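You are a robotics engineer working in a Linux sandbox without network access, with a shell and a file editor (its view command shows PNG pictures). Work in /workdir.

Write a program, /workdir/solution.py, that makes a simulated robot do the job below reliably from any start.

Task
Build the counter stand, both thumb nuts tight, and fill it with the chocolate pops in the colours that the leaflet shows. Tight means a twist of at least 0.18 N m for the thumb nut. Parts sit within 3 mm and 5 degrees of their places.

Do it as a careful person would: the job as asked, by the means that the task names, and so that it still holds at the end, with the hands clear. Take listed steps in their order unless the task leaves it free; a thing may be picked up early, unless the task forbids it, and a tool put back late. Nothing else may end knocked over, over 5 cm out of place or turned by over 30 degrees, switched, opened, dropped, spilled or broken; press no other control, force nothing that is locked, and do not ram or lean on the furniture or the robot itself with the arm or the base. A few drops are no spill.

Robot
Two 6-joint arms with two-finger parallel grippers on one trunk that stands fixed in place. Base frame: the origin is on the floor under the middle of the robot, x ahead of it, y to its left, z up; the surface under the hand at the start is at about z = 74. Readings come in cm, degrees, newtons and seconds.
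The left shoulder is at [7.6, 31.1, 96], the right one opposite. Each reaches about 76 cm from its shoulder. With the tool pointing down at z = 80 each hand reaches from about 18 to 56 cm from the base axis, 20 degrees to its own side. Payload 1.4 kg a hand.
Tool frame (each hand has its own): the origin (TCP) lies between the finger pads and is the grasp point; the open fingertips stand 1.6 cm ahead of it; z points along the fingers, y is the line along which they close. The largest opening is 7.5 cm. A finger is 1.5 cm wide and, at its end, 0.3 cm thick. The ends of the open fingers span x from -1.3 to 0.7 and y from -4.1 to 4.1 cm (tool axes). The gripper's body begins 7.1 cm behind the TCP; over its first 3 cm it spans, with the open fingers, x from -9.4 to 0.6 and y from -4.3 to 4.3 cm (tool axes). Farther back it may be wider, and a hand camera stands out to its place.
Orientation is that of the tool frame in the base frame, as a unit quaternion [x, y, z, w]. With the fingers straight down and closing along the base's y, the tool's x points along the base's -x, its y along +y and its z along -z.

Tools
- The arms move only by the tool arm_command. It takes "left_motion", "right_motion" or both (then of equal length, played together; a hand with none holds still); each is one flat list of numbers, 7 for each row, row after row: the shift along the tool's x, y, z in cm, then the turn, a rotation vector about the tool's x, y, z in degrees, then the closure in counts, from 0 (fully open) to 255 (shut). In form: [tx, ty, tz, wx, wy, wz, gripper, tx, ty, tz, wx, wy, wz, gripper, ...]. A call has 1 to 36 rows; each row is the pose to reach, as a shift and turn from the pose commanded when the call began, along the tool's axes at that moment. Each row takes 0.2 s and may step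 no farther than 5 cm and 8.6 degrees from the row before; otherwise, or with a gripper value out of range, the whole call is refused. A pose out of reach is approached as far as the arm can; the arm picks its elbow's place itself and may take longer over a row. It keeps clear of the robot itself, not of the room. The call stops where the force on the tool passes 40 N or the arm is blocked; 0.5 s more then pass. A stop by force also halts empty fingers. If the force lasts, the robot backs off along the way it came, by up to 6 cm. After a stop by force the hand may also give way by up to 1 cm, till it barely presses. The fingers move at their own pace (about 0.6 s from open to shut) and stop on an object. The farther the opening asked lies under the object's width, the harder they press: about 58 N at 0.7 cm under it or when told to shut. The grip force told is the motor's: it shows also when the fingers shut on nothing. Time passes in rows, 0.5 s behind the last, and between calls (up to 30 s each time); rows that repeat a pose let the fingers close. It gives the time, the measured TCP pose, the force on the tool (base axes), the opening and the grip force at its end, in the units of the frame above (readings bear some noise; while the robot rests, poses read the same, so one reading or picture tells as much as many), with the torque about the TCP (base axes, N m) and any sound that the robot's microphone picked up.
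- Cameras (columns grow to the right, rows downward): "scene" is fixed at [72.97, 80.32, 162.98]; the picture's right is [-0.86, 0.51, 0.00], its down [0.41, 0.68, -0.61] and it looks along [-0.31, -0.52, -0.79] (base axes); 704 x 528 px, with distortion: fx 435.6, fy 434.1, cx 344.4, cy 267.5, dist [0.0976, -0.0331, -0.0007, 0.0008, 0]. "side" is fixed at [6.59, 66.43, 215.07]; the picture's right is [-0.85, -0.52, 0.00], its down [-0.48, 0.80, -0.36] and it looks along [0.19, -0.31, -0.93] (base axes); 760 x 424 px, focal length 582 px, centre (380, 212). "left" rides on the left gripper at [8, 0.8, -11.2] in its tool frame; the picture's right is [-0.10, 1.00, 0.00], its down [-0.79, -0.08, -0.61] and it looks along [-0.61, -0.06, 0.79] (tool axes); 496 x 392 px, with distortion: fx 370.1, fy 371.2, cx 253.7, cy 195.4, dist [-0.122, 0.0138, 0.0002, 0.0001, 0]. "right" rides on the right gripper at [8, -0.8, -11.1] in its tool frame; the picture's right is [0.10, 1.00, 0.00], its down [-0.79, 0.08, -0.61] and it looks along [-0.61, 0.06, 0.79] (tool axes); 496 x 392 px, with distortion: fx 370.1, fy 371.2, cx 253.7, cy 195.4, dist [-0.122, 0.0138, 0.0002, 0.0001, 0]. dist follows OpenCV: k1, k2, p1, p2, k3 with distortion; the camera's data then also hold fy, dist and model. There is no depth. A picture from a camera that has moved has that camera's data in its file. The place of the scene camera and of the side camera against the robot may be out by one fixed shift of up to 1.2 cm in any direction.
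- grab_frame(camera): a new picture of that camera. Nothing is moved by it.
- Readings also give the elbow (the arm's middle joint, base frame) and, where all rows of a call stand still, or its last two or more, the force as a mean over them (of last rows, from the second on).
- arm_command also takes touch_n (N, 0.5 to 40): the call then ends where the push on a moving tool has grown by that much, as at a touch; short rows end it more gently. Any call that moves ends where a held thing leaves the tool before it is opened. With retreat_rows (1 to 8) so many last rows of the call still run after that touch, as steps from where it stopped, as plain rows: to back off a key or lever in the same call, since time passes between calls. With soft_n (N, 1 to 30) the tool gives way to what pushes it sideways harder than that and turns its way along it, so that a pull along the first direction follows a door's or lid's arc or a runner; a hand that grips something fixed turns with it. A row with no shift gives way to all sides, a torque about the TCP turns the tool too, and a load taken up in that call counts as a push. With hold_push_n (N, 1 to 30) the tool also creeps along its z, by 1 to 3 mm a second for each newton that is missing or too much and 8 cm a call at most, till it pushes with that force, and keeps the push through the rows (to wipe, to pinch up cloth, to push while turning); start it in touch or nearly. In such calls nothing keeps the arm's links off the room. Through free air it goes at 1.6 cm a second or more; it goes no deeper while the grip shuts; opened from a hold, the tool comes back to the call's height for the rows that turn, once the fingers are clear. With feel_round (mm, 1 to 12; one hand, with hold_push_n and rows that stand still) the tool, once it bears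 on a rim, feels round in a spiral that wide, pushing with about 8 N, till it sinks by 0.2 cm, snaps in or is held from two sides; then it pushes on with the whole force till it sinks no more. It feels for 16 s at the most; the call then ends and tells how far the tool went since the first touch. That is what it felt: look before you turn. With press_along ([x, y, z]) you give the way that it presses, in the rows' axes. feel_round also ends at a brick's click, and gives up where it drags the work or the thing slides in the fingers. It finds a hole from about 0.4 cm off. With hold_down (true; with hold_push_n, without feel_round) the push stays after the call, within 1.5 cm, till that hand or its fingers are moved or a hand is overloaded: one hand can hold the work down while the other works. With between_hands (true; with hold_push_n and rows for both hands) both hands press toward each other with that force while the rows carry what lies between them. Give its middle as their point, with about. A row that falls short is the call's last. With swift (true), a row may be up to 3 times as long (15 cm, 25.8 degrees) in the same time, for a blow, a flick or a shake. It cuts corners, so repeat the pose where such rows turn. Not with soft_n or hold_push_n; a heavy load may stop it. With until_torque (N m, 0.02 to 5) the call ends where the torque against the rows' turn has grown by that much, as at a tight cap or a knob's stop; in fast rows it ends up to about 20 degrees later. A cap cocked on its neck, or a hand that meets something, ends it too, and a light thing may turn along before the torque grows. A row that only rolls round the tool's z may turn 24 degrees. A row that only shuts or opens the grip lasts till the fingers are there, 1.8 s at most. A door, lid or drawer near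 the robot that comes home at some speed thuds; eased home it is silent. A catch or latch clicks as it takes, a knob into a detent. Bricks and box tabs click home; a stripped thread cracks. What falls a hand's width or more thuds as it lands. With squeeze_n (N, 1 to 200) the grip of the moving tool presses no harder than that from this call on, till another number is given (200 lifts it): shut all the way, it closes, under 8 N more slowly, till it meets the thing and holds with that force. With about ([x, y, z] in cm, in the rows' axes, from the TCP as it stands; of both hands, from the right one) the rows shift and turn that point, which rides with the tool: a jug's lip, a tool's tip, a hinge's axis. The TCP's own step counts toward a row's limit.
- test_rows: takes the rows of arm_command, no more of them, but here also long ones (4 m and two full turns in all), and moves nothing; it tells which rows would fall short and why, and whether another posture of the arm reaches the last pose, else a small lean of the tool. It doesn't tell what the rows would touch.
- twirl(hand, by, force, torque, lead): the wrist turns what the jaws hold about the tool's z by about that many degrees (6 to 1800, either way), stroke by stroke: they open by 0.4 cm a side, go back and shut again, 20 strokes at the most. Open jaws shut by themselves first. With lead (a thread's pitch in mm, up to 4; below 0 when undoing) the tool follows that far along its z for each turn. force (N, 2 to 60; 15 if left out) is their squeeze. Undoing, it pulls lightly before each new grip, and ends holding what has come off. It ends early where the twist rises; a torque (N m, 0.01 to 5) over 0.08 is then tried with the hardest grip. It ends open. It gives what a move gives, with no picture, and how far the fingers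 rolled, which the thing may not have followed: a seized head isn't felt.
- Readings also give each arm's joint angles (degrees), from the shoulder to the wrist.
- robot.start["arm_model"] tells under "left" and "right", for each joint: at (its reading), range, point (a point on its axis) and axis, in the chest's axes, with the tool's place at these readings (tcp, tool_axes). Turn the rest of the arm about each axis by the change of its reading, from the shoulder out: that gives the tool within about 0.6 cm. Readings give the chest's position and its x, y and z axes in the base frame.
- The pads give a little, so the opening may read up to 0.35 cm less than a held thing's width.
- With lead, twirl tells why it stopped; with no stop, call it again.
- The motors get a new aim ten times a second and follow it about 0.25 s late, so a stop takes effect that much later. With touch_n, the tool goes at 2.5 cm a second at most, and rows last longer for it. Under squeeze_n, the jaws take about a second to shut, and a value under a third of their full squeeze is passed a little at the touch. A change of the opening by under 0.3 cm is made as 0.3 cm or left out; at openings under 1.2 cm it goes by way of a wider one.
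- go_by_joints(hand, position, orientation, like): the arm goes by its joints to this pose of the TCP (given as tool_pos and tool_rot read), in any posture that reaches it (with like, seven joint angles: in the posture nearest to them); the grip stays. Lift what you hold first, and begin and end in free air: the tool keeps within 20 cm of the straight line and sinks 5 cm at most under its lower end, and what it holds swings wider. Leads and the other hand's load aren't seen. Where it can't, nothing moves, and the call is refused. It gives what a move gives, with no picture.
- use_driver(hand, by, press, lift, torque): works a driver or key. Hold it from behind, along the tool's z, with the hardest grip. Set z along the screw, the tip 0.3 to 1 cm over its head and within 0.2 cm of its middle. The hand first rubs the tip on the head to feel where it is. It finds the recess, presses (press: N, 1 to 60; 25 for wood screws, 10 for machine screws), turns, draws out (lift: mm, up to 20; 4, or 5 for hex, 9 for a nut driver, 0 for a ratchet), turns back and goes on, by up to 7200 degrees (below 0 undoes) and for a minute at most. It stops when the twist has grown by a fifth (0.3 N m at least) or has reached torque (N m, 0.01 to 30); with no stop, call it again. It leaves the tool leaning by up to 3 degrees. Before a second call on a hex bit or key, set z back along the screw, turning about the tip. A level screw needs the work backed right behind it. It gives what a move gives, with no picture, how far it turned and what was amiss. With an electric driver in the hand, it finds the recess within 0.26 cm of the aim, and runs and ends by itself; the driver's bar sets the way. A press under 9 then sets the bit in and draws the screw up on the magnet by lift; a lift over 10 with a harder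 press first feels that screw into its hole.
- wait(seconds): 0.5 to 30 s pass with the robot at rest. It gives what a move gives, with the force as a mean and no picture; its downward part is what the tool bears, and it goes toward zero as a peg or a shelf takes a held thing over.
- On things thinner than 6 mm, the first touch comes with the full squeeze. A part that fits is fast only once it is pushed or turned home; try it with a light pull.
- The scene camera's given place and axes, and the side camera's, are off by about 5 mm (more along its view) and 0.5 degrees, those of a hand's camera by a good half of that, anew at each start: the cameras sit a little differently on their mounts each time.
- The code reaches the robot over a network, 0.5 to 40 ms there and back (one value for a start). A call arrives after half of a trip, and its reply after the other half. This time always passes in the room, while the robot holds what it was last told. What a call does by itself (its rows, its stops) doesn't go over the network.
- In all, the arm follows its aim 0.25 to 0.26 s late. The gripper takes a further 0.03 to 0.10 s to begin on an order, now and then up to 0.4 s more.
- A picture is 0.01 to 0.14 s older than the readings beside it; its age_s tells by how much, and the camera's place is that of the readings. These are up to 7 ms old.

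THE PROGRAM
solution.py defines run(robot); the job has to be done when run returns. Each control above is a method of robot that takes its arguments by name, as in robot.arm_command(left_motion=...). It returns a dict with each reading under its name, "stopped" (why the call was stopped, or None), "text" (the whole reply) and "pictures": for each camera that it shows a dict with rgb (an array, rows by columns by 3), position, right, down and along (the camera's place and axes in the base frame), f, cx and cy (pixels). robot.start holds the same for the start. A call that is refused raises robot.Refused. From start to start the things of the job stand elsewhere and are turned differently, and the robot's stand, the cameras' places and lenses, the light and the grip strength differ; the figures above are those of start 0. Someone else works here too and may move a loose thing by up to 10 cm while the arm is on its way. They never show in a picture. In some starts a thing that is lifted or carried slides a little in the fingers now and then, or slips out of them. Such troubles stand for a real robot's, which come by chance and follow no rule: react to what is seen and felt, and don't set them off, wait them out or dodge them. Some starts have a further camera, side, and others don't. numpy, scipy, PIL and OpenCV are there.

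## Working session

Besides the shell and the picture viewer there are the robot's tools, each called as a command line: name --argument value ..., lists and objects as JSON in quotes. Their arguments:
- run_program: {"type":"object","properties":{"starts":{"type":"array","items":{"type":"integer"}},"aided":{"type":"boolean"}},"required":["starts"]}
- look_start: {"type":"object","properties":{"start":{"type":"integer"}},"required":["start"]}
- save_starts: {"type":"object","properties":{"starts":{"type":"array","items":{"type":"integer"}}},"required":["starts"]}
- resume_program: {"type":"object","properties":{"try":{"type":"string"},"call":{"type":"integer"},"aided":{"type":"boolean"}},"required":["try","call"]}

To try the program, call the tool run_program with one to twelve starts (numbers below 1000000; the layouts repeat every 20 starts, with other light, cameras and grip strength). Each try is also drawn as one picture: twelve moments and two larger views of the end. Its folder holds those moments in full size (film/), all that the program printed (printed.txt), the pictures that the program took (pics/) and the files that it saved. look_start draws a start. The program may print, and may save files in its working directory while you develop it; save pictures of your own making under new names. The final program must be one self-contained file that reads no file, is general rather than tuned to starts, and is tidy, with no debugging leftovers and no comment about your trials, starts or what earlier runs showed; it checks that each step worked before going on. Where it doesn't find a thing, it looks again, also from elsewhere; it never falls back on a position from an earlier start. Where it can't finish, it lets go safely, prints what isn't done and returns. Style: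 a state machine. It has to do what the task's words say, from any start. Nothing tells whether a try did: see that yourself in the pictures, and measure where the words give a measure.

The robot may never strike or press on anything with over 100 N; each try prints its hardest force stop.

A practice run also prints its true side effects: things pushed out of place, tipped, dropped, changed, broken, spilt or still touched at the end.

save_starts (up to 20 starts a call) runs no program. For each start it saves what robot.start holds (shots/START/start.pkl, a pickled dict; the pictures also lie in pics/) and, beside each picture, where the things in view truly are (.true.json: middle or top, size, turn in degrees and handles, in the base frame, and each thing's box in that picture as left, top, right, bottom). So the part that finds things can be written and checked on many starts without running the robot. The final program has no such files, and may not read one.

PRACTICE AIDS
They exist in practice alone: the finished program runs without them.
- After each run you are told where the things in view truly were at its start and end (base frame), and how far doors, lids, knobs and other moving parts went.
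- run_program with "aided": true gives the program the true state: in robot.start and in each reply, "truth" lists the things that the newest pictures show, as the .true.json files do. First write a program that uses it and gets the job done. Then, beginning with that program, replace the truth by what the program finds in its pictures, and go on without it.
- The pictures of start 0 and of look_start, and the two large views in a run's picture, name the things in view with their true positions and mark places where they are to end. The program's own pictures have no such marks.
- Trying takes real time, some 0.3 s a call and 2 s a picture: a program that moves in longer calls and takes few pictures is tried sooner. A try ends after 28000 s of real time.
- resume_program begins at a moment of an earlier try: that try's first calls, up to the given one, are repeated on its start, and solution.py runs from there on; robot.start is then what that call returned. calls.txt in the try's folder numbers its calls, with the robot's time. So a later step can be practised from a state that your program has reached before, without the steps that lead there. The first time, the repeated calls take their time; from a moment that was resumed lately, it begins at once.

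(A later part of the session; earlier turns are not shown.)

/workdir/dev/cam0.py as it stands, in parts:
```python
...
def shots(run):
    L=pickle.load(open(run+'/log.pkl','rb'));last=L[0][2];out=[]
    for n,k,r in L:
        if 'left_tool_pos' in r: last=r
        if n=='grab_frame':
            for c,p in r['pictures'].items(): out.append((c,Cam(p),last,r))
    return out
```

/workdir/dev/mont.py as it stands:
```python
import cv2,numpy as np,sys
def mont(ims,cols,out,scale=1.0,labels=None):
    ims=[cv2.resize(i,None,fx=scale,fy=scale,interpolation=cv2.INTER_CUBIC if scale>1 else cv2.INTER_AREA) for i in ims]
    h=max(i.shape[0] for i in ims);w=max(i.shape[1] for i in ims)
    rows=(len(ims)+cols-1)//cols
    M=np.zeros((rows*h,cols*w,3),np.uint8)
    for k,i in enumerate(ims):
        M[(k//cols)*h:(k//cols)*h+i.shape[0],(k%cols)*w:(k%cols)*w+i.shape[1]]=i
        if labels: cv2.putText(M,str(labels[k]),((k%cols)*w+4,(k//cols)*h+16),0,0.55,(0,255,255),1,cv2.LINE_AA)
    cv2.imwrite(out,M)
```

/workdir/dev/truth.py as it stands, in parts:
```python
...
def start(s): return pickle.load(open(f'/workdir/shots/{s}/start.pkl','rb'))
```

```bash
cd /workdir; ls -l --time-style=full-iso runs/*/log.pkl; cut -c1-220 runs/004*/printed.txt
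```

```text
-rw-r--r-- 1 agent agent  9907973 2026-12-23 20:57:04.549971094 +0000 runs/003_start0/log.pkl
-rw-r--r-- 1 agent agent 22215812 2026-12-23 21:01:42.057984360 +0000 runs/004_start15/log.pkl
-rw-r--r-- 1 agent agent 22218950 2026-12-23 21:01:52.485984859 +0000 runs/004_start19/log.pkl
-rw-r--r-- 1 agent agent 22218570 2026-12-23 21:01:47.813984635 +0000 runs/004_start24/log.pkl
-rw-r--r-- 1 agent agent 22218771 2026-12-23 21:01:55.521985004 +0000 runs/004_start4/log.pkl
 left t 5.4 pos [40.73 21.   94.44] err [-0.15  0.05 -0.02] [-0.   0.1 -0.2] dq [ 0.02 -0.23  0.46 -0.09 -0.05  0.31] F [-1.0, 0.7, -0.9] [0.04, -0.01, -0.03] gap 7.5 0.1 None
 left t 9.4 pos [32.34 22.07 94.76] err [0.06 0.02 0.14] [ 0.4 -0.1 -0.1] dq [-0.19 -0.21 -0.39  0.51  0.34  0.12] F [0.4, -0.3, 0.0] [0.01, 0.01, -0.01] gap 7.5 0.0 None
 left t 16.2 pos [45.73 20.87 94.67] err [-0.1   0.05  0.06] [-0.2 -0.  -0. ] dq [ 0.05 -0.26  0.28 -0.13 -0.16  0.06] F [-0.5, 1.1, -0.4] [-0.02, 0.01, 0.01] gap 7.5 0.1 None
 left t 20.8 pos [33.55 12.47 93.14] err [-0.06  0.05 -0.06] [0.1 0.2 0.1] dq [0.04 0.02 0.05 0.12 0.11 0.01] F [1.5, 0.1, 0.5] [0.02, 0.02, -0.02] gap 7.5 0.0 None
 left t 23.6 pos [40.92 17.85 92.84] err [-0.13 -0.22  0.03] [-0.2 -0.  -0. ] dq [-0.32 -0.33  0.39 -0.33 -0.13 -0.33] F [-0.5, 0.2, -0.1] [0.0, 0.0, 0.02] gap 7.5 0.0 None
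 left t 26.4 pos [42.49 13.02 95.6 ] err [-0.13  0.07 -0.02] [-0.2  0.1  0.2] dq [ 0.06 -0.35  0.43 -0.17 -0.2  -0.18] F [-1.5, 0.8, -0.2] [-0.04, 0.0, 0.0] gap 7.5 0.1 None
 left t 28.5 pos [43.87 24.14 94.76] err [-0.03 -0.03 -0.04] [ 0.4  0.3 -0.2] dq [-0.21  0.33 -0.29  0.3   0.35 -0.01] F [0.7, 0.4, -0.1] [0.0, 0.0, -0.03] gap 7.5 0.0 None
 left t 30.3 pos [42.68 16.4  92.59] err [-0.08  0.02  0.14] [ 0.1  0.  -0.2] dq [-0.1  -0.06 -0.22  0.45  0.14  0.16] F [-1.3, 0.4, 0.5] [0.04, 0.01, -0.01] gap 7.5 0.1 None
 left t 33.0 pos [44.55 12.76 93.82] err [-0.11 -0.04 -0.34] [-0.2  0.5  0.1] dq [ 0.08  0.28  0.22 -0.15 -0.45 -0.13] F [-0.7, -0.2, 0.3] [-0.02, 0.0, 0.01] gap 7.5 0.1 None
 left t 37.2 pos [38.22 18.11 94.12] err [ 0.01 -0.04 -0.09] [ 0.1  0.2 -0.3] dq [-0.03  0.23 -0.12  0.01  0.02  0.17] F [1.8, 0.0, 0.6] [0.05, 0.02, 0.01] gap 7.5 0.0 None
 left t 42.2 pos [37.98 11.53 93.28] err [ 0.04 -0.   -0.07] [-0.   0.5 -0.1] dq [ 0.2   0.19 -0.43  0.57 -0.36  0.02] F [0.3, -0.3, -0.8] [-0.06, -0.03, 0.0] gap 7.5 0.0 None
 left t 44.0 pos [41.3  14.8  98.03] err [-0.1  -0.13  0.12] [-0.  -0.1 -0.4] dq [-0.21 -0.14 -0.01  0.16  0.    0.  ] F [-1.9, 0.7, -1.5] [-0.01, 0.01, -0.01] gap 7.5 0.0 None
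 left t 49.0 pos [41.86  9.71 90.96] err [-0.1  -0.02  0.02] [-0.  -0.  -0.2] dq [-0.08 -0.08  0.2   0.03  0.07  0.1 ] F [-1.1, 0.0, -0.6] [-0.03, -0.02, 0.01] gap 7.5 0.0 None
 left t 50.7 pos [38.46  2.01 89.32] err [-0.09 -0.11 -0.09] [-0.3  0.2 -0.5] dq [-0.05 -0.08  0.35 -0.41 -0.34  0.47] F [1.1, -0.6, -0.7] [-0.05, 0.01, 0.02] gap 7.5 0.1 None
 left t 53.5 pos [37.28 19.1  96.08] err [-0.07  0.18 -0.  ] [0.1 0.1 0.1] dq [ 0.29  0.01 -0.15  0.62 -0.07  0.5 ] F [-1.7, -0.7, -0.8] [0.06, -0.04, 0.02] gap 7.5 0.0 None
 left t 55.4 pos [43.03 12.23 91.62] err [-0.17  0.01  0.14] [-0.2 -0.   0.1] dq [ 0.05 -0.62  0.79 -0.31 -0.24 -0.06] F [-1.2, -0.4, 0.1] [-0.02, -0.02, -0.02] gap 7.5 0.0 None
 right t 61.3 pos [36.92 -2.49 92.65] err [-0.03 -0.01  0.09] [ 0.2  0.1 -0.4] dq [-0.01  0.02 -0.3   0.3   0.11  0.37] F [-0.1, -0.6, -0.4] [0.02, -0.01, -0.01] gap 7.5 0.0 None
 right t 63.7 pos [46.06 -8.01 92.62] err [-0.04 -0.03 -0.24] [-0.2  0.4 -0.2] dq [ 0.03  0.34 -0.14  0.24 -0.12  0.35] F [0.2, 0.0, -0.1] [-0.02, 0.0, -0.02] gap 7.5 0.1 None
 right t 65.3 pos [38.84 -0.08 90.94] err [-0.18 -0.13 -0.  ] [ 0.1 -0.2  0.4] dq [ 0.03 -0.76  1.14 -0.79  0.12 -0.4 ] F [-0.5, -0.8, -0.4] [0.02, -0.01, 0.02] gap 7.5 0.1 None
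 right t 70.0 pos [31.72  6.74 92.13] err [ 0.01  0.02 -0.22] [-0.4 -0.   0.2] dq [-0.02  0.32 -0.08 -0.01 -0.   -0.34] F [1.4, 1.3, -0.2] [-0.01, 0.01, -0.01] gap 7.5 0.1 None
 right t 76.2 pos [42.92  6.24 96.83] err [ 0.02 -0.16  0.1 ] [ 0.2  0.1 -0.4] dq [-0.17 -0.23  0.14  0.12  0.25  0.24] F [0.1, -1.1, -0.5] [0.05, -0.02, -0.03] gap 7.5 0.0 None
 right t 78.4 pos [45.2   0.73 90.44] err [-0.07 -0.07  0.21] [-0.2 -0.5  0.4] dq [ 0.11 -0.66  0.71 -0.28 -0.34 -0.39] F [-0.1, -0.1, 0.3] [-0.01, 0.04, 0.0] gap 7.5 0.1 None
 right t 80.4 pos [37.3   3.46 91.41] err [-0.03 -0.02 -0.12] [-0.1  0.2  0.1] dq [ 0.02  0.11  0.08 -0.01 -0.03 -0.04] F [0.0, 0.0, 0.3] [0.0, 0.02, -0.01] gap 7.5 0.1 None
 right t 81.7 pos [40.22  0.09 89.75] err [ 0.02 -0.11 -0.13] [-0.1  0.4 -0.3] dq [-0.16  0.27 -0.05  0.15  0.08  0.11] F [-0.1, 1.7, 0.0] [0.04, -0.05, 0.01] gap 7.5 0.2 None
 right t 83.9 pos [38.07  5.34 93.51] err [ 0.09 -0.14  0.08] [ 0.5  0.  -0.2] dq [-0.3  -0.67  0.98 -0.66  0.34 -0.1 ] F [-0.6, -0.7, 0.0] [-0.01, -0.03, -0.01] gap 7.5 0.0 None
 right t 87.3 pos [34.91  1.23 90.67] err [ 0.02  0.   -0.16] [-0.4  0.1  0. ] dq [ 0.07  0.36 -0.32  0.31 -0.16 -0.05] F [-0.8, -0.4, 0.1] [0.0, 0.01, 0.01] gap 7.5 0.1 None
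 right t 89.8 pos [44.48  6.55 92.65] err [0.06 0.06 0.14] [-0.1 -0.7  0.2] dq [ 0.08 -0.08 -0.32 -0.03 -0.34 -0.17] F [-0.7, -0.8, -0.4] [0.02, 0.01, 0.0] gap 7.5 0.0 None
 right t 93.4 pos [41.21 -8.59 90.19] err [-0.09  0.19 -0.29] [-0.2  0.4 -0.1] dq [ 0.26  0.42  0.07 -0.27 -0.01  0.36] F [2.2, 1.7, -0.4] [0.01, 0.0, 0.03] gap 7.5 0.1 None
 right t 95.0 pos [37.17  4.07 91.42] err [-0.02  0.02  0.12] [ 0.2 -0.2  0.3] dq [ 0.   -0.39  0.34 -0.26  0.02 -0.29] F [0.1, -0.3, -1.2] [0.03, 0.01, 0.0] gap 7.5 0.0 None
 right t 96.5 pos [31.23  3.47 93.99] err [-0.   -0.06 -0.22] [-0.1  0.2  0.1] dq [-0.09  0.18  0.24 -0.24  0.13 -0.21] F [1.8, 1.5, 1.0] [-0.02, 0.01, 0.04] gap 7.5 0.1 None
 right t 99.3 pos [43.26  4.95 93.07] err [-0.01 -0.06  0.15] [ 0.1 -0.1 -0.2] dq [-0.04 -0.16  0.02  0.11 -0.13  0.21] F [-0.4, -1.1, 0.1] [-0.01, -0.03, -0.04] gap 7.5 0.0 None
 right t 101.1 pos [38.97  2.08 90.65] err [ 0.04 -0.06 -0.12] [-0.5  0.   0.4] dq [ 0.03  0.35 -0.32  0.4  -0.17 -0.42] F [0.6, 0.3, -0.7] [0.01, 0.03, -0.02] gap 7.5 0.0 None
 left t 6.5 pos [33.91 16.34 95.85] err [-0.14 -0.17  0.24] [-0.4 -0.1 -0.1] dq [-0.35 -0.43 -0.11  0.29 -0.14 -0.33] F [-0.2, 1.2, -0.1] [-0.05, 0.01, -0.02] gap 7.49 0.0 None
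 left t 9.1 pos [40.27  9.07 96.8 ] err [-0.06  0.02  0.06] [-0.2 -0.1  0.4] dq [-0.04 -0.15 -0.01  0.09 -0.06 -0.36] F [0.6, -0.9, -0.6] [-0.03, 0.02, 0.02] gap 7.49 0.0 None
 left t 10.7 pos [44.56 11.37 94.  ] err [-0.08 -0.05  0.11] [-0.1 -0.3  0.1] dq [-0.19 -0.35  0.37 -0.31  0.19 -0.22] F [-0.6, 0.7, 0.1] [-0.02, -0.03, 0.01] gap 7.49 0.1 None
 left t 13.0 pos [45.25 13.13 90.95] err [-0.02 -0.09  0.05] [ 0.2 -0.5 -0.2] dq [-0.26 -0.27  0.25 -0.32  0.37  0.01] F [-0.8, -0.7, -0.2] [-0.01, 0.0, 0.05] gap 7.49 0.0 None
 left t 18.9 pos [45.6  14.04 94.65] err [ 0.01 -0.08 -0.17] [ 0.4  0.3 -0.3] dq [-0.18  0.48 -0.49  0.46  0.32  0.23] F [2.1, 0.4, -0.3] [0.01, 0.04, 0.01] gap 7.49 0.0 None
 left t 22.7 pos [38.32 24.02 91.53] err [-0.07 -0.16 -0.15] [ 0.   0.1 -0. ] dq [-0.2   0.03  0.3  -0.32  0.01 -0.29] F [-0.2, 0.2, -0.3] [0.0, 0.0, -0.04] gap 7.49 0.1 None
 left t 25.5 pos [35.44  5.59 93.2 ] err [ 0.13 -0.1  -0.17] [-0.1  0.2 -0.4] dq [ 0.15  0.55 -0.35 -0.17 -0.32  0.56] F [0.1, 0.6, -0.3] [0.01, 0.0, -0.03] gap 7.49 0.1 None
 left t 30.1 pos [44.96 27.03 90.41] err [ 0.01 -0.12  0.18] [ 0.2 -0.   0.2] dq [-0.26 -0.33  0.06 -0.13  0.15 -0.57] F [-1.0, 0.2, -0.5] [0.01, 0.01, 0.0] gap 7.49 0.1 None
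 left t 33.7 pos [37.76 21.16 90.77] err [-0.1   0.02 -0.19] [ 0.2  0.2 -0.1] dq [ 0.    0.17  0.17 -0.12  0.17  0.13] F [-0.1, 0.3, -0.2] [0.02, 0.04, 0.0] gap 7.49 0.1 None
 left t 36.1 pos [33.53  3.31 94.5 ] err [-0.03 -0.11 -0.23] [-0.2  0.2 -0.2] dq [-0.01  0.32  0.2  -0.41 -0.33  0.13] F [0.0, 0.8, -1.1] [-0.01, -0.02, 0.02] gap 7.49 0.0 None
 left t 38.9 pos [32.17  4.83 94.49] err [-0.06  0.02  0.04] [-0.2 -0.2  0.4] dq [ 0.04 -0.29  0.32 -0.15 -0.14 -0.48] F [0.0, 1.0, -0.2] [-0.02, 0.01, 0.0] gap 7.49 0.0 None
 left t 41.9 pos [39.36  8.28 92.03] err [-0.02 -0.1  -0.18] [ 0.2 -0.1  0.1] dq [-0.15  0.29  0.07 -0.2   0.23 -0.23] F [0.5, -1.5, 0.3] [0.03, -0.02, 0.0] gap 7.49 0.1 None
 left t 45.1 pos [32.97 20.45 92.88] err [ 0.04 -0.03 -0.02] [ 0.2 -0.1 -0.2] dq [-0.23  0.1  -0.16  0.01  0.26  0.03] F [-0.5, -0.2, -0.7] [0.0, 0.02, 0.01] gap 7.49 0.2 None
 left t 49.1 pos [40.26 15.15 97.43] err [-0.12  0.07  0.03] [-0.2  0.1  0.3] dq [-0.   -0.15  0.02  0.23 -0.13 -0.42] F [0.2, 0.1, 0.6] [0.03, -0.01, 0.02] gap 7.49 0.1 None
 left t 55.1 pos [40.28 13.7  93.17] err [0.1  0.02 0.14] [ 0.2 -0.2 -0.1] dq [ 0.02 -0.06 -0.34  0.19  0.15  0.03] F [0.8, 0.0, -0.1] [0.04, 0.05, -0.02] gap 7.49 0.1 None
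 left t 60.1 pos [47.89 24.4  89.81] err [-0.04 -0.12  0.09] [-0.1 -0.3 -0.2] dq [-0.19 -0.4   0.45 -0.29 -0.02 -0.05] F [-0.9, -0.4, -0.2] [-0.02, -0.03, -0.02] gap 7.49 0.0 None
 right t 67.9 pos [38.37  8.5  92.2 ] err [ 0.12 -0.07 -0.  ] [-0.1 -0.1  0.3] dq [-0.11  0.16 -0.26  0.1  -0.08 -0.46] F [0.3, 0.6, 0.7] [-0.02, 0.0, 0.02] gap 7.49 0.1 None
 right t 69.9 pos [31.65  9.02 92.  ] err [ 0.03  0.01 -0.19] [-0.2  0.2 -0.4] dq [-0.08  0.3  -0.06  0.06  0.06  0.27] F [0.8, 1.0, 0.8] [0.0, 0.02, -0.02] gap 7.49 0.1 None
 right t 71.1 pos [33.06  1.92 95.09] err [ 0.32 -0.01 -0.14] [-0.3 -0.2 -0.4] dq [-0.25  0.53 -0.61  0.11 -0.35  0.1 ] F [1.0, -0.1, -0.3] [0.01, -0.01, -0.02] gap 7.49 0.1 None
 right t 76.1 pos [42.16  9.06 94.42] err [ 0.04 -0.14  0.41] [ 0.2 -0.1  0. ] dq [-0.16 -0.58 -0.    0.23  0.05  0.  ] F [-0.7, -0.6, -1.2] [-0.02, 0.01, -0.01] gap 7.49 0.1 None
 right t 77.7 pos [39.48 -0.76 90.85] err [ 0.32  0.1  -0.11] [-0.3 -0.1 -0.2] dq [-0.19  0.83 -0.93  0.23 -0.18 -0.02] F [0.6, 0.2, 0.4] [0.01, 0.03, 0.01] gap 7.49 0.1 None
 right t 83.1 pos [37.91  8.68 92.38] err [-0.04 -0.05  0.17] [ 0.1 -0.4  0.3] dq [ 0.06 -0.54  0.47 -0.25 -0.29 -0.24] F [-0.5, -1.5, 0.0] [-0.01, 0.01, 0.01] gap 7.49 0.0 None
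 right t 87.1 pos [31.23  6.54 91.93] err [0.06 0.09 0.22] [ 0.5  0.  -0.3] dq [-0.13  0.   -0.64  0.36  0.29  0.32] F [-0.6, -1.4, -0.1] [0.0, -0.01, 0.0] gap 7.49 0.0 None
 right t 89.5 pos [46.12  1.2  89.62] err [-0.09 -0.14 -0.24] [-0.3  0.4 -0.2] dq [-0.04  0.14  0.29  0.16 -0.12  0.15] F [1.2, 0.1, 0.8] [-0.04, -0.02, -0.01] gap 7.49 0.0 None
 right t 92.1 pos [41.3   3.33 92.91] err [ 0.06 -0.06 -0.27] [ 0.1  0.3 -0.3] dq [-0.2   0.36  0.04 -0.24  0.16  0.23] F [0.8, -0.3, 0.5] [0.05, -0.02, 0.02] gap 7.49 0.0 None
 right t 94.5 pos [37.89  3.54 93.22] err [ 0.11 -0.05  0.18] [ 0.3 -0.4 -0.2] dq [-0.05 -0.44  0.45 -0.49 -0.16  0.04] F [-0.2, 0.2, 0.5] [0.0, 0.0, 0.03] gap 7.49 0.2 None
 right t 96.3 pos [39.63 -1.85 90.18] err [-0.11  0.01 -0.14] [-0.5  0.1  0.1] dq [ 0.28  0.27 -0.19  0.33 -0.33 -0.02] F [1.2, 0.1, -0.4] [-0.03, 0.01, -0.02] gap 7.49 0.1 None
 right t 99.7 pos [27.97 10.78 90.46] err [ 0.22 -0.07  0.21] [ 0.2 -0.1 -0.3] dq [-0.26 -0.19 -0.14  0.08 -0.11  0.05] F [-0.1, 2.3, 0.0] [0.01, -0.01, -0.01] gap 7.49 0.0 None
 right t 104.3 pos [43.59 -1.43 90.67] err [ 0.11 -0.04 -0.23] [-0.2  0.1 -0. ] dq [-0.09  0.4  -0.19 -0.02 -0.01 -0.09] F [-1.1, 0.1, 0.1] [0.02, 0.01, -0.02] gap 7.49 0.0 None
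 right t 108.4 pos [38.98  5.41 91.3 ] err [-0.01  0.02  0.3 ] [-0.  -0.2 -0. ] dq [ 0.11 -0.27 -0.3   0.31 -0.23  0.15] F [-2.6, -1.4, -0.4] [-0.04, -0.03, 0.01] gap 7.49 0.1 None
 right t 110.6 pos [32.61  0.97 94.66] err [ 0.01  0.08 -0.1 ] [0.1 0.1 0.1] dq [ 0.1   0.15  0.02 -0.3   0.11  0.06] F [-0.4, 0.0, -0.7] [0.02, -0.01, 0.04] gap 7.49 0.2 None
 right t 113.4 pos [40.99  4.62 90.47] err [0.04 0.07 0.31] [-0.1 -0.  -0.3] dq [ 0.1   0.18 -1.14  0.89 -0.19  0.23] F [1.2, 0.9, 0.8] [0.0, 0.04, 0.0] gap 7.49 0.0 None
 left t 7.4 pos [33.87  8.62 91.5 ] err [0.04 0.08 0.2 ] [-0.5  0.  -0.2] dq [ 0.26 -0.58  0.28 -0.21 -0.39  0.43] F [0.4, 0.6, -0.1] [-0.02, 0.0, -0.02] gap 7.5 0.1 None
 left t 9.7 pos [44.26 14.39 90.22] err [ 0.1  -0.01  0.1 ] [-0.  -0.3 -0.1] dq [ 0.02 -0.07 -0.11 -0.08  0.1  -0.06] F [-2.1, 1.2, 0.2] [-0.03, 0.0, 0.01] gap 7.5 0.1 None
 left t 13.1 pos [40.83  4.35 90.78] err [-0.04  0.07 -0.14] [ 0.   0.4 -0.2] dq [ 0.11  0.28 -0.15  0.24 -0.26  0.3 ] F [0.0, 0.2, 0.0] [0.01, 0.0, -0.01] gap 7.5 0.0 None
 left t 17.6 pos [40.23  7.46 91.54] err [ 0.    0.05 -0.28] [-0.   0.3  0.1] dq [ 0.19  0.26  0.04 -0.17 -0.26 -0.15] F [0.6, -1.4, 0.3] [-0.02, -0.01, 0.01] gap 7.5 0.1 None
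 left t 20.0 pos [40.87 16.56 91.21] err [ 0.03 -0.05 -0.06] [ 0.4 -0.1 -0.1] dq [-0.22  0.09 -0.05 -0.17  0.44 -0.03] F [0.6, -0.2, -0.2] [-0.02, -0.02, -0.01] gap 7.5 0.0 None
 left t 23.1 pos [31.6   8.05 90.37] err [ 0.03 -0.01 -0.  ] [ 0.2  0.5 -0. ] dq [ 0.15  0.42 -0.56  0.7  -0.2   0.07] F [0.0, 0.5, -0.7] [-0.03, -0.02, 0.02] gap 7.5 0.0 None
 left t 26.8 pos [37.74 18.22 91.6 ] err [-0.01 -0.2  -0.03] [ 0.1  0.2 -0.1] dq [-0.3   0.33 -0.39  0.31 -0.05 -0.06] F [1.5, -0.9, 0.5] [0.02, 0.03, -0.02] gap 7.5 0.0 None
 left t 30.2 pos [43.86 18.65 90.23] err [-0.02 -0.01 -0.01] [ 0.1 -0.4 -0.3] dq [-0.12 -0.54  0.79 -0.68  0.2   0.09] F [-0.8, 0.6, -0.2] [0.02, 0.02, 0.01] gap 7.5 0.1 None
 left t 34.1 pos [37.19 13.18 97.51] err [-0.02  0.01 -0.13] [-0.3  0.4  0.5] dq [ 0.15  0.3  -0.25  0.26 -0.27 -0.34] F [0.3, 0.0, -0.3] [0.03, -0.04, 0.04] gap 7.5 0.1 None
 left t 39.3 pos [37.35 17.04 92.47] err [-0.04 -0.06 -0.06] [ 0.3 -0.1 -0.2] dq [-0.19 -0.08  0.09 -0.12  0.25  0.06] F [0.5, 0.6, -0.4] [0.01, 0.01, 0.0] gap 7.5 0.1 None
 left t 41.7 pos [38.02 15.85 91.62] err [ 0.04 -0.09  0.07] [-0.4  0.   0.2] dq [ 0.1   0.09 -0.11  0.02 -0.41 -0.13] F [-2.4, 2.0, -0.2] [-0.03, 0.01, 0.03] gap 7.5 0.1 None
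 left t 44.6 pos [35.4  19.7  92.46] err [ 0.05 -0.05 -0.11] [-0.1  0.6  0.2] dq [ 0.1   0.62 -0.49  0.42 -0.23 -0.27] F [0.5, 0.0, -0.1] [-0.02, 0.0, 0.01] gap 7.5 0.1 None
 left t 49.0 pos [31.17 12.35 91.62] err [ 0.05 -0.03 -0.05] [ 0.2  0.2 -0.2] dq [ 0.01  0.38 -0.16 -0.03 -0.04  0.12] F [-0.5, -0.1, -0.8] [0.0, 0.02, -0.03] gap 7.5 0.0 None
 left t 53.1 pos [43.99 16.57 90.32] err [-0.   -0.13  0.1 ] [ 0.3 -0.3 -0.1] dq [-0.27 -0.2   0.08 -0.14  0.33 -0.22] F [-1.0, 0.1, 0.2] [0.01, -0.02, 0.02] gap 7.5 0.0 None
 left t 56.6 pos [35.25  7.7  93.04] err [-0.05  0.07 -0.  ] [-0.2  0.3 -0. ] dq [ 0.13  0.12 -0.01  0.25 -0.25  0.09] F [-0.2, -0.2, -0.1] [0.0, 0.01, -0.02] gap 7.5 0.0 None
 left t 59.0 pos [40.81 18.2  89.3 ] err [-0.02 -0.16  0.17] [ 0.2 -0.4 -0.1] dq [-0.26 -0.51  0.16 -0.24  0.16 -0.21] F [0.0, -0.1, 0.8] [0.01, 0.0, 0.0] gap 7.5 0.0 None
 right t 65.7 pos [36.16  8.65 93.28] err [-0.1  -0.12  0.12] [-0.3 -0.4  0.2] dq [ 0.06 -0.33  0.17  0.23 -0.4  -0.33] F [-1.6, -1.3, 0.0] [0.0, 0.0, -0.01] gap 7.5 0.0 None
 right t 68.1 pos [33.22  0.12 91.01] err [ 0.17 -0.01 -0.34] [-0.3  0.2 -0.1] dq [-0.17  0.71 -0.29 -0.08  0.01 -0.16] F [-0.2, 0.2, 0.7] [0.0, 0.0, -0.02] gap 7.5 0.0 None
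 right t 71.6 pos [40.07  1.77 94.54] err [-0.03 -0.12  0.15] [ 0. -0. -0.] dq [ 0.   -0.4   0.23  0.06  0.03  0.02] F [-1.8, -1.7, 0.0] [-0.01, 0.03, 0.0] gap 7.5 0.0 None
 right t 73.7 pos [41.48 -6.91 89.08] err [-0.04  0.12 -0.16] [-0.5  0.2  0.1] dq [ 0.18  0.47 -0.52  0.44 -0.24 -0.01] F [1.7, 0.8, 0.5] [0.01, 0.04, -0.01] gap 7.5 0.1 None
 right t 78.1 pos [35.21  4.32 96.58] err [ 0.13 -0.14 -0.18] [-0.2 -0.1  0. ] dq [-0.19  0.03  0.15 -0.18 -0.2  -0.24] F [0.4, 0.2, 0.3] [-0.01, -0.02, 0.01] gap 7.5 0.0 None
 right t 79.4 pos [37.05 11.81 93.69] err [-0.12  0.01  0.21] [ 0.  -0.2  0.2] dq [ 0.14 -0.42  0.38 -0.15 -0.08  0.  ] F [-2.3, -3.2, -0.6] [0.02, 0.0, 0.03] gap 7.5 0.1 None
 right t 81.1 pos [42.74  5.99 90.83] err [ 0.12 -0.23 -0.27] [-0.2  0.2  0.1] dq [-0.31  0.49 -0.29  0.38 -0.04 -0.4 ] F [0.8, 0.7, -0.4] [-0.02, 0.03, 0.02] gap 7.5 0.0 None
 right t 83.5 pos [35.15 -3.25 92.48] err [-0.06  0.06 -0.04] [0.1 0.5 0.3] dq [ 0.02  0.46 -0.5   0.59  0.3  -0.14] F [0.3, -0.2, 0.1] [0.01, 0.0, -0.01] gap 7.5 0.0 None
 right t 85.6 pos [43.4   8.06 95.3 ] err [ 0.02 -0.18 -0.03] [-0.1 -0.2 -0.2] dq [-0.17 -0.97  1.91 -1.02 -0.18  0.03] F [-0.4, 0.6, -0.1] [-0.01, 0.04, 0.01] gap 7.5 0.1 None
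 right t 91.2 pos [42.46 -1.65 95.2 ] err [ 0.05  0.01 -0.38] [-0.1  0.6 -0.1] dq [-0.16  0.65 -0.26  0.03  0.36  0.  ] F [0.1, 0.0, 0.2] [0.03, 0.04, -0.03] gap 7.5 0.0 None
 right t 94.5 pos [27.71 12.1  91.41] err [0.02 0.07 0.03] [ 0.1 -0.1  0.3] dq [-0.01  0.   -0.05 -0.11 -0.02 -0.22] F [1.0, -0.4, 0.3] [0.01, 0.01, -0.01] gap 7.5 0.1 None
 right t 97.6 pos [41.26  1.41 93.92] err [-0.04  0.07  0.11] [ 0.1 -0.3 -0.1] dq [ 0.15 -0.19  0.12 -0.17 -0.25  0.3 ] F [-1.3, -1.0, -1.1] [-0.01, -0.02, -0.01] gap 7.5 0.0 None
 right t 100.4 pos [40.68  8.18 92.5 ] err [ 0.11 -0.02  0.17] [ 0.3  0.  -0.3] dq [-0.09  0.21 -0.7   0.46  0.13  0.28] F [0.0, -1.4, -0.1] [-0.03, 0.0, -0.02] gap 7.5 0.1 None
 right t 104.3 pos [32.97  6.45 92.07] err [-0.01 -0.06 -0.28] [-0.5  0.1  0.4] dq [ 0.05  0.27  0.3  -0.2  -0.13 -0.38] F [1.0, -0.1, 0.8] [-0.01, 0.0, -0.02] gap 7.5 0.1 None
 right t 107.2 pos [32.47 -0.61 91.77] err [ 0.08 -0.08 -0.19] [-0.3 -0.   0.3] dq [-0.03  0.36 -0.2   0.02 -0.21 -0.51] F [0.6, 0.6, 0.7] [-0.01, 0.02, -0.03] gap 7.5 0.0 None
 right t 110.8 pos [31.91 -1.17 94.51] err [-0.03  0.02  0.01] [ 0.1  0.1 -0.4] dq [-0.11  0.12 -0.29  0.32  0.29  0.37] F [-0.1, -1.0, 0.6] [0.0, 0.01, -0.01] gap 7.5 0.1 None
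 left t 7.5 pos [31.28 20.26 91.96] err [-0.    0.17 -0.03] [-0.1  0.3  0.4] dq [ 0.46  0.08 -0.1   0.24 -0.22 -0.03] F [-1.5, 0.9, 0.5] [0.01, -0.04, 0.03] gap 7.5 0.1 None
 left t 11.6 pos [30.9  14.04 93.48] err [ 0.   -0.04 -0.03] [ 0.3  0.  -0.1] dq [-0.23  0.13 -0.02  0.08  0.24 -0.12] F [0.6, 0.0, 0.0] [-0.01, 0.01, 0.01] gap 7.5 0.2 None
 left t 17.6 pos [37.05 21.92 94.6 ] err [-0.03 -0.01  0.01] [-0.2  0.   0.2] dq [-0.02  0.06 -0.14  0.14 -0.13 -0.35] F [0.2, 0.2, -0.1] [-0.04, -0.04, 0.02] gap 7.5 0.1 None
 left t 20.2 pos [41.76 23.34 94.96] err [ 0.03 -0.02  0.05] [-0.1 -0.1 -0.4] dq [ 0.02 -0.18  0.12 -0.04 -0.03  0.27] F [-0.8, 0.3, 0.5] [0.01, 0.01, 0.01] gap 7.5 0.1 None
 left t 24.1 pos [37.37  3.88 95.32] err [0.06 0.11 0.09] [0. 0. 0.] dq [ 0.18  0.06 -0.29  0.3  -0.01  0.16] F [0.5, -0.1, -0.7] [0.0, -0.03, -0.01] gap 7.5 0.2 None
 left t 28.7 pos [39.59 16.73 95.22] err [-0.08 -0.09 -0.04] [-0.   0.2  0. ] dq [-0.15  0.02 -0.01  0.05 -0.09 -0.07] F [-1.0, -0.2, -0.6] [-0.04, 0.0, 0.0] gap 7.5 0.0 None
 left t 33.5 pos [40.64  2.93 93.56] err [0.09 0.08 0.17] [ 0.1 -0.1 -0.1] dq [ 0.19  0.06 -0.5   0.35  0.12  0.24] F [-0.9, 0.5, 0.0] [-0.01, -0.02, 0.02] gap 7.5 0.2 None
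 left t 35.5 pos [43.36 23.75 90.86] err [0.12 0.07 0.07] [ 0.2 -0.1  0.2] dq [ 0.03 -0.1  -0.14 -0.03  0.15 -0.35] F [-1.0, -1.3, 0.4] [0.01, -0.02, -0.01] gap 7.5 0.0 None
 left t 37.8 pos [31.17 11.75 92.11] err [ 0.01  0.01 -0.07] [-0.2  0.2 -0.2] dq [ 0.3   0.17 -0.03 -0.03 -0.46  0.35] F [1.5, -1.1, 0.5] [0.02, 0.02, -0.02] gap 7.5 0.0 None
 left t 40.2 pos [43.65  9.96 91.  ] err [-0.06 -0.1   0.07] [ 0.1 -0.1 -0.3] dq [-0.14 -0.1   0.1  -0.08  0.06  0.12] F [-1.2, 0.3, -0.1] [0.0, 0.04, -0.02] gap 7.5 0.1 None
 left t 42.5 pos [35.32 14.99 91.83] err [ 0.03 -0.11 -0.13] [0.4 0.6 0.2] dq [-0.33  0.32 -0.3   0.18  0.4  -0.48] F [1.1, 0.6, 0.7] [0.02, 0.04, 0.01] gap 7.5 0.1 None
 left t 45.9 pos [36.72 16.48 90.03] err [ 0.04 -0.05  0.05] [-0.3 -0.1  0. ] dq [ 0.04 -0.12  0.03 -0.15 -0.19 -0.05] F [-0.6, 0.0, -1.5] [-0.02, 0.01, 0.0] gap 7.5 0.1 None
 left t 49.7 pos [46.11  9.06 89.5 ] err [-0.01 -0.08  0.07] [ 0.1 -0.4 -0.3] dq [-0.16 -0.29  0.21 -0.24  0.18  0.12] F [-0.3, 0.3, 0.3] [0.01, -0.01, 0.0] gap 7.5 0.1 None
 left t 51.2 pos [40.93 17.85 92.58] err [ 0.04 -0.07 -0.25] [0.4 0.4 0. ] dq [-0.21  0.42 -0.22 -0.01  0.3  -0.28] F [0.2, 0.5, 0.7] [0.01, 0.0, 0.0] gap 7.5 0.1 None
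 left t 55.2 pos [41.59 10.55 90.41] err [-0.08 -0.03 -0.2 ] [0.2 0.4 0.3] dq [-0.02  0.44 -0.25  0.25 -0.1  -0.23] F [1.4, -1.5, 0.9] [0.01, 0.05, -0.03] gap 7.5 0.0 None
 left t 60.0 pos [41.44  0.56 95.1 ] err [-0.   -0.06  0.13] [-0.2 -0.4 -0.4] dq [-0.1  -0.27  0.11 -0.23  0.08  0.4 ] F [-0.1, -0.4, -0.5] [0.0, -0.01, 0.0] gap 7.5 0.0 None
 right t 67.9 pos [44.86 11.18 91.09] err [-0.21  0.05  0.08] [-0.2  0.1  0.1] dq [ 0.22  0.07 -0.33  0.54 -0.01  0.1 ] F [-3.2, -2.9, -0.2] [0.01, -0.01, -0.02] gap 7.5 0.1 None
 right t 69.3 pos [38.96  5.48 96.64] err [-0.01  0.01 -0.35] [-0.2  0.3  0.1] dq [-0.08  0.27  0.27 -0.2   0.16 -0.09] F [0.6, 1.2, -0.4] [-0.02, 0.0, -0.02] gap 7.5 0.2 None
 right t 74.5 pos [30.64 12.14 94.72] err [-0.11  0.08 -0.21] [-0.5  0.2  0.2] dq [ 0.19  0.45 -0.47  0.47 -0.19 -0.1 ] F [1.2, 1.6, -0.1] [0.02, 0.0, 0.0] gap 7.5 0.0 None
 right t 77.8 pos [31.47  2.85 90.57] err [0.09 0.01 0.13] [ 0.6 -0.1 -0.4] dq [-0.21 -0.23  0.06 -0.25  0.19  0.17] F [0.0, -0.4, 1.2] [-0.06, 0.01, -0.02] gap 7.5 0.1 None
 right t 81.4 pos [37.91  7.31 92.87] err [-0.   -0.01  0.15] [ 0.2  0.2 -0. ] dq [-0.04 -0.17 -0.11  0.2   0.25  0.05] F [-0.8, -2.1, 1.1] [0.01, 0.07, 0.04] gap 7.5 0.0 None
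 right t 83.2 pos [42.51  7.99 93.86] err [-0.08 -0.04  0.2 ] [-0.1 -0.4  0. ] dq [ 0.16 -0.49  0.45 -0.2  -0.31 -0.02] F [0.4, -1.2, 0.0] [-0.01, 0.02, -0.05] gap 7.5 0.0 None
 right t 85.7 pos [36.92 -4.85 90.67] err [-0.06  0.06 -0.04] [-0.4 -0.   0.3] dq [ 0.3   0.16 -0.19  0.26 -0.27 -0.08] F [-0.2, 1.2, 0.2] [0.0, 0.04, 0.0] gap 7.5 0.0 None
 right t 87.1 pos [39.45 -1.68 91.34] err [-0.12  0.01  0.17] [-0.1 -0.   0.3] dq [ 0.13 -0.28  0.12  0.13 -0.01 -0.22] F [-0.8, -0.7, -1.2] [0.04, 0.0, 0.01] gap 7.5 0.0 None
 right t 88.8 pos [39.59  8.04 92.72] err [-0.06  0.06  0.22] [ 0.3  0.  -0.1] dq [ 0.   -0.25 -0.02  0.05  0.19  0.16] F [-0.4, -0.4, 0.4] [0.02, 0.0, 0.0] gap 7.5 0.0 None
 right t 90.4 pos [42.45 -1.51 90.45] err [-0.05  0.01 -0.25] [-0.3 -0.2  0.2] dq [ 0.14 -0.1   0.7  -0.62 -0.26 -0.13] F [0.8, 1.0, 0.1] [-0.01, 0.01, -0.03] gap 7.5 0.0 None
 right t 93.2 pos [42.24 -1.21 91.72] err [-0.02  0.06  0.25] [ 0.2 -0.5  0.2] dq [ 0.11 -0.53  0.28 -0.25 -0.06 -0.22] F [0.6, 0.4, -0.5] [-0.03, 0.0, 0.0] gap 7.5 0.0 None
 right t 97.5 pos [37.52  6.95 91.35] err [-0.02 -0.02 -0.35] [-0.1  0.3 -0.2] dq [-0.02  0.4   0.01 -0.07  0.23  0.27] F [0.3, 1.1, 0.1] [0.02, 0.0, 0.01] gap 7.5 0.1 None
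 right t 99.5 pos [44.37 -9.66 94.2 ] err [ 0.09  0.07 -0.03] [-0.3 -0.1 -0.2] dq [ 0.24  0.39 -0.38  0.08 -0.62  0.22] F [0.7, 0.6, -0.1] [-0.01, 0.01, 0.0] gap 7.5 0.0 None
 right t 100.9 pos [42.82  1.18 91.66] err [ 0.04 -0.12  0.12] [-0.2 -0.3  0.2] dq [-0.11 -0.29  0.25  0.03 -0.24 -0.38] F [-0.6, 0.0, -0.2] [0.01, 0.0, 0.0] gap 7.5 0.1 None
 right t 105.8 pos [37.89 12.5  95.55] err [ 0.   -0.04  0.09] [-0.1 -0.3  0.3] dq [ 0.06  0.11 -0.49  0.4  -0.26 -0.3 ] F [-0.7, -1.3, -0.4] [0.01, -0.02, 0.0] gap 7.5 0.1 None
 right t 111.0 pos [41.52  2.53 94.63] err [ 0.07 -0.   -0.25] [-0.4  0.3  0. ] dq [-0.05  0.57 -0.53  0.4   0.07 -0.03] F [-0.4, 0.7, -0.5] [0.03, -0.02, 0.02] gap 7.5 0.1 None
```

```bash
cd /workdir; df -h . | tail -1; cat > dev/col.py <<'E'
import numpy as np,cv2
def chroma(rgb,sig=0.7):
    f=cv2.GaussianBlur(rgb.astype(np.float32),(0,0),sig)+6
    l=np.log(f);return l[...,0]-l[...,1],l[...,2]-l[...,1],l.mean(-1)
def table_ref(rgb):
    a,b,v=chroma(rgb,1.5);m=(a<-.08)&(a>-.6)&(b>-.45)&(b<.15)&(v>4.1)
    return np.median(a[m]),np.median(b[m]),np.median(v[m]),m.mean()
E
python3 -c "
import sys;sys.path.insert(0,'dev')
from mont import *;from cam0 import *;from col import *;from truth import *
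np.set_printoptions(precision=2,suppress=True,linewidth=150)
for s in range(0,20,2):
    print(s,[np.array(table_ref(start(s)['pictures'][h]['rgb'])) for h in ('left','right','scene')])
S=shots('runs/004_start4')
print(np.array([table_ref(c.rgb) for h,c,r,_ in S[:10]]).T)
H=np.zeros((300,300,3))
for s in range(20):
  for h in ('left','right'):
    im=start(s)['pictures'][h]['rgb'];a,b,v=chroma(im);t=table_ref(im)
    i=np.clip(((a-t[0])*200+60).astype(int),0,299);j=np.clip(((b-t[1])*150+220).astype(int),0,299)
    if s==0 and h=='left': N=np.zeros((300,300))
    np.add.at(H,(j,i),im[...,::-1]);np.add.at(N,(j,i),1)
C=(H/np.maximum(N,1)[...,None]).astype(np.uint8);D=cv2.applyColorMap((np.log1p(N)*24).clip(0,255).astype(np.uint8),cv2.COLORMAP_JET)
mont([C,D],2,'v/a.png',2.5)
"
```

```text
/dev/vda        252G  1.7G   80G   2% /
0 [array([-0.22, -0.13,  4.68,  0.43]), array([-0.22, -0.14,  4.84,  0.49]), array([-0.17, -0.14,  4.52,  0.34])]
2 [array([-0.2 , -0.14,  4.88,  0.49]), array([-0.19, -0.13,  4.82,  0.46]), array([-0.18, -0.12,  4.84,  0.29])]
4 [array([-0.21, -0.17,  4.58,  0.37]), array([-0.24, -0.16,  4.78,  0.41]), array([-0.23, -0.15,  4.74,  0.3 ])]
6 [array([-0.2 , -0.09,  4.88,  0.48]), array([-0.21, -0.1 ,  5.08,  0.55]), array([-0.19, -0.12,  4.95,  0.37])]
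8 [array([-0.24, -0.1 ,  4.83,  0.48]), array([-0.25, -0.08,  4.84,  0.48]), array([-0.15, -0.15,  4.83,  0.3 ])]
10 [array([-0.2 , -0.13,  4.77,  0.47]), array([-0.14, -0.15,  4.75,  0.44]), array([-0.18, -0.12,  4.87,  0.32])]
12 [array([-0.19, -0.13,  4.68,  0.39]), array([-0.21, -0.11,  4.75,  0.51]), array([-0.17, -0.13,  4.64,  0.33])]
14 [array([-0.2 , -0.18,  4.76,  0.41]), array([-0.17, -0.19,  4.82,  0.45]), array([-0.18, -0.13,  4.74,  0.41])]
16 [array([-0.2 , -0.17,  4.89,  0.36]), array([-0.23, -0.15,  4.85,  0.52]), array([-0.21, -0.15,  4.87,  0.46])]
18 [array([-0.27, -0.09,  4.71,  0.45]), array([-0.26, -0.11,  4.78,  0.57]), array([-0.18, -0.15,  4.77,  0.22])]
[[-0.21 -0.2  -0.21 -0.2  -0.2  -0.2  -0.2  -0.2  -0.21 -0.19]
 [-0.17 -0.17 -0.16 -0.16 -0.16 -0.16 -0.16 -0.17 -0.17 -0.16]
 [ 4.69  4.79  4.64  4.61  4.67  4.58  4.68  4.7   4.67  4.63]
 [ 0.33  0.34  0.39  0.33  0.33  0.31  0.31  0.35  0.27  0.35]]
```

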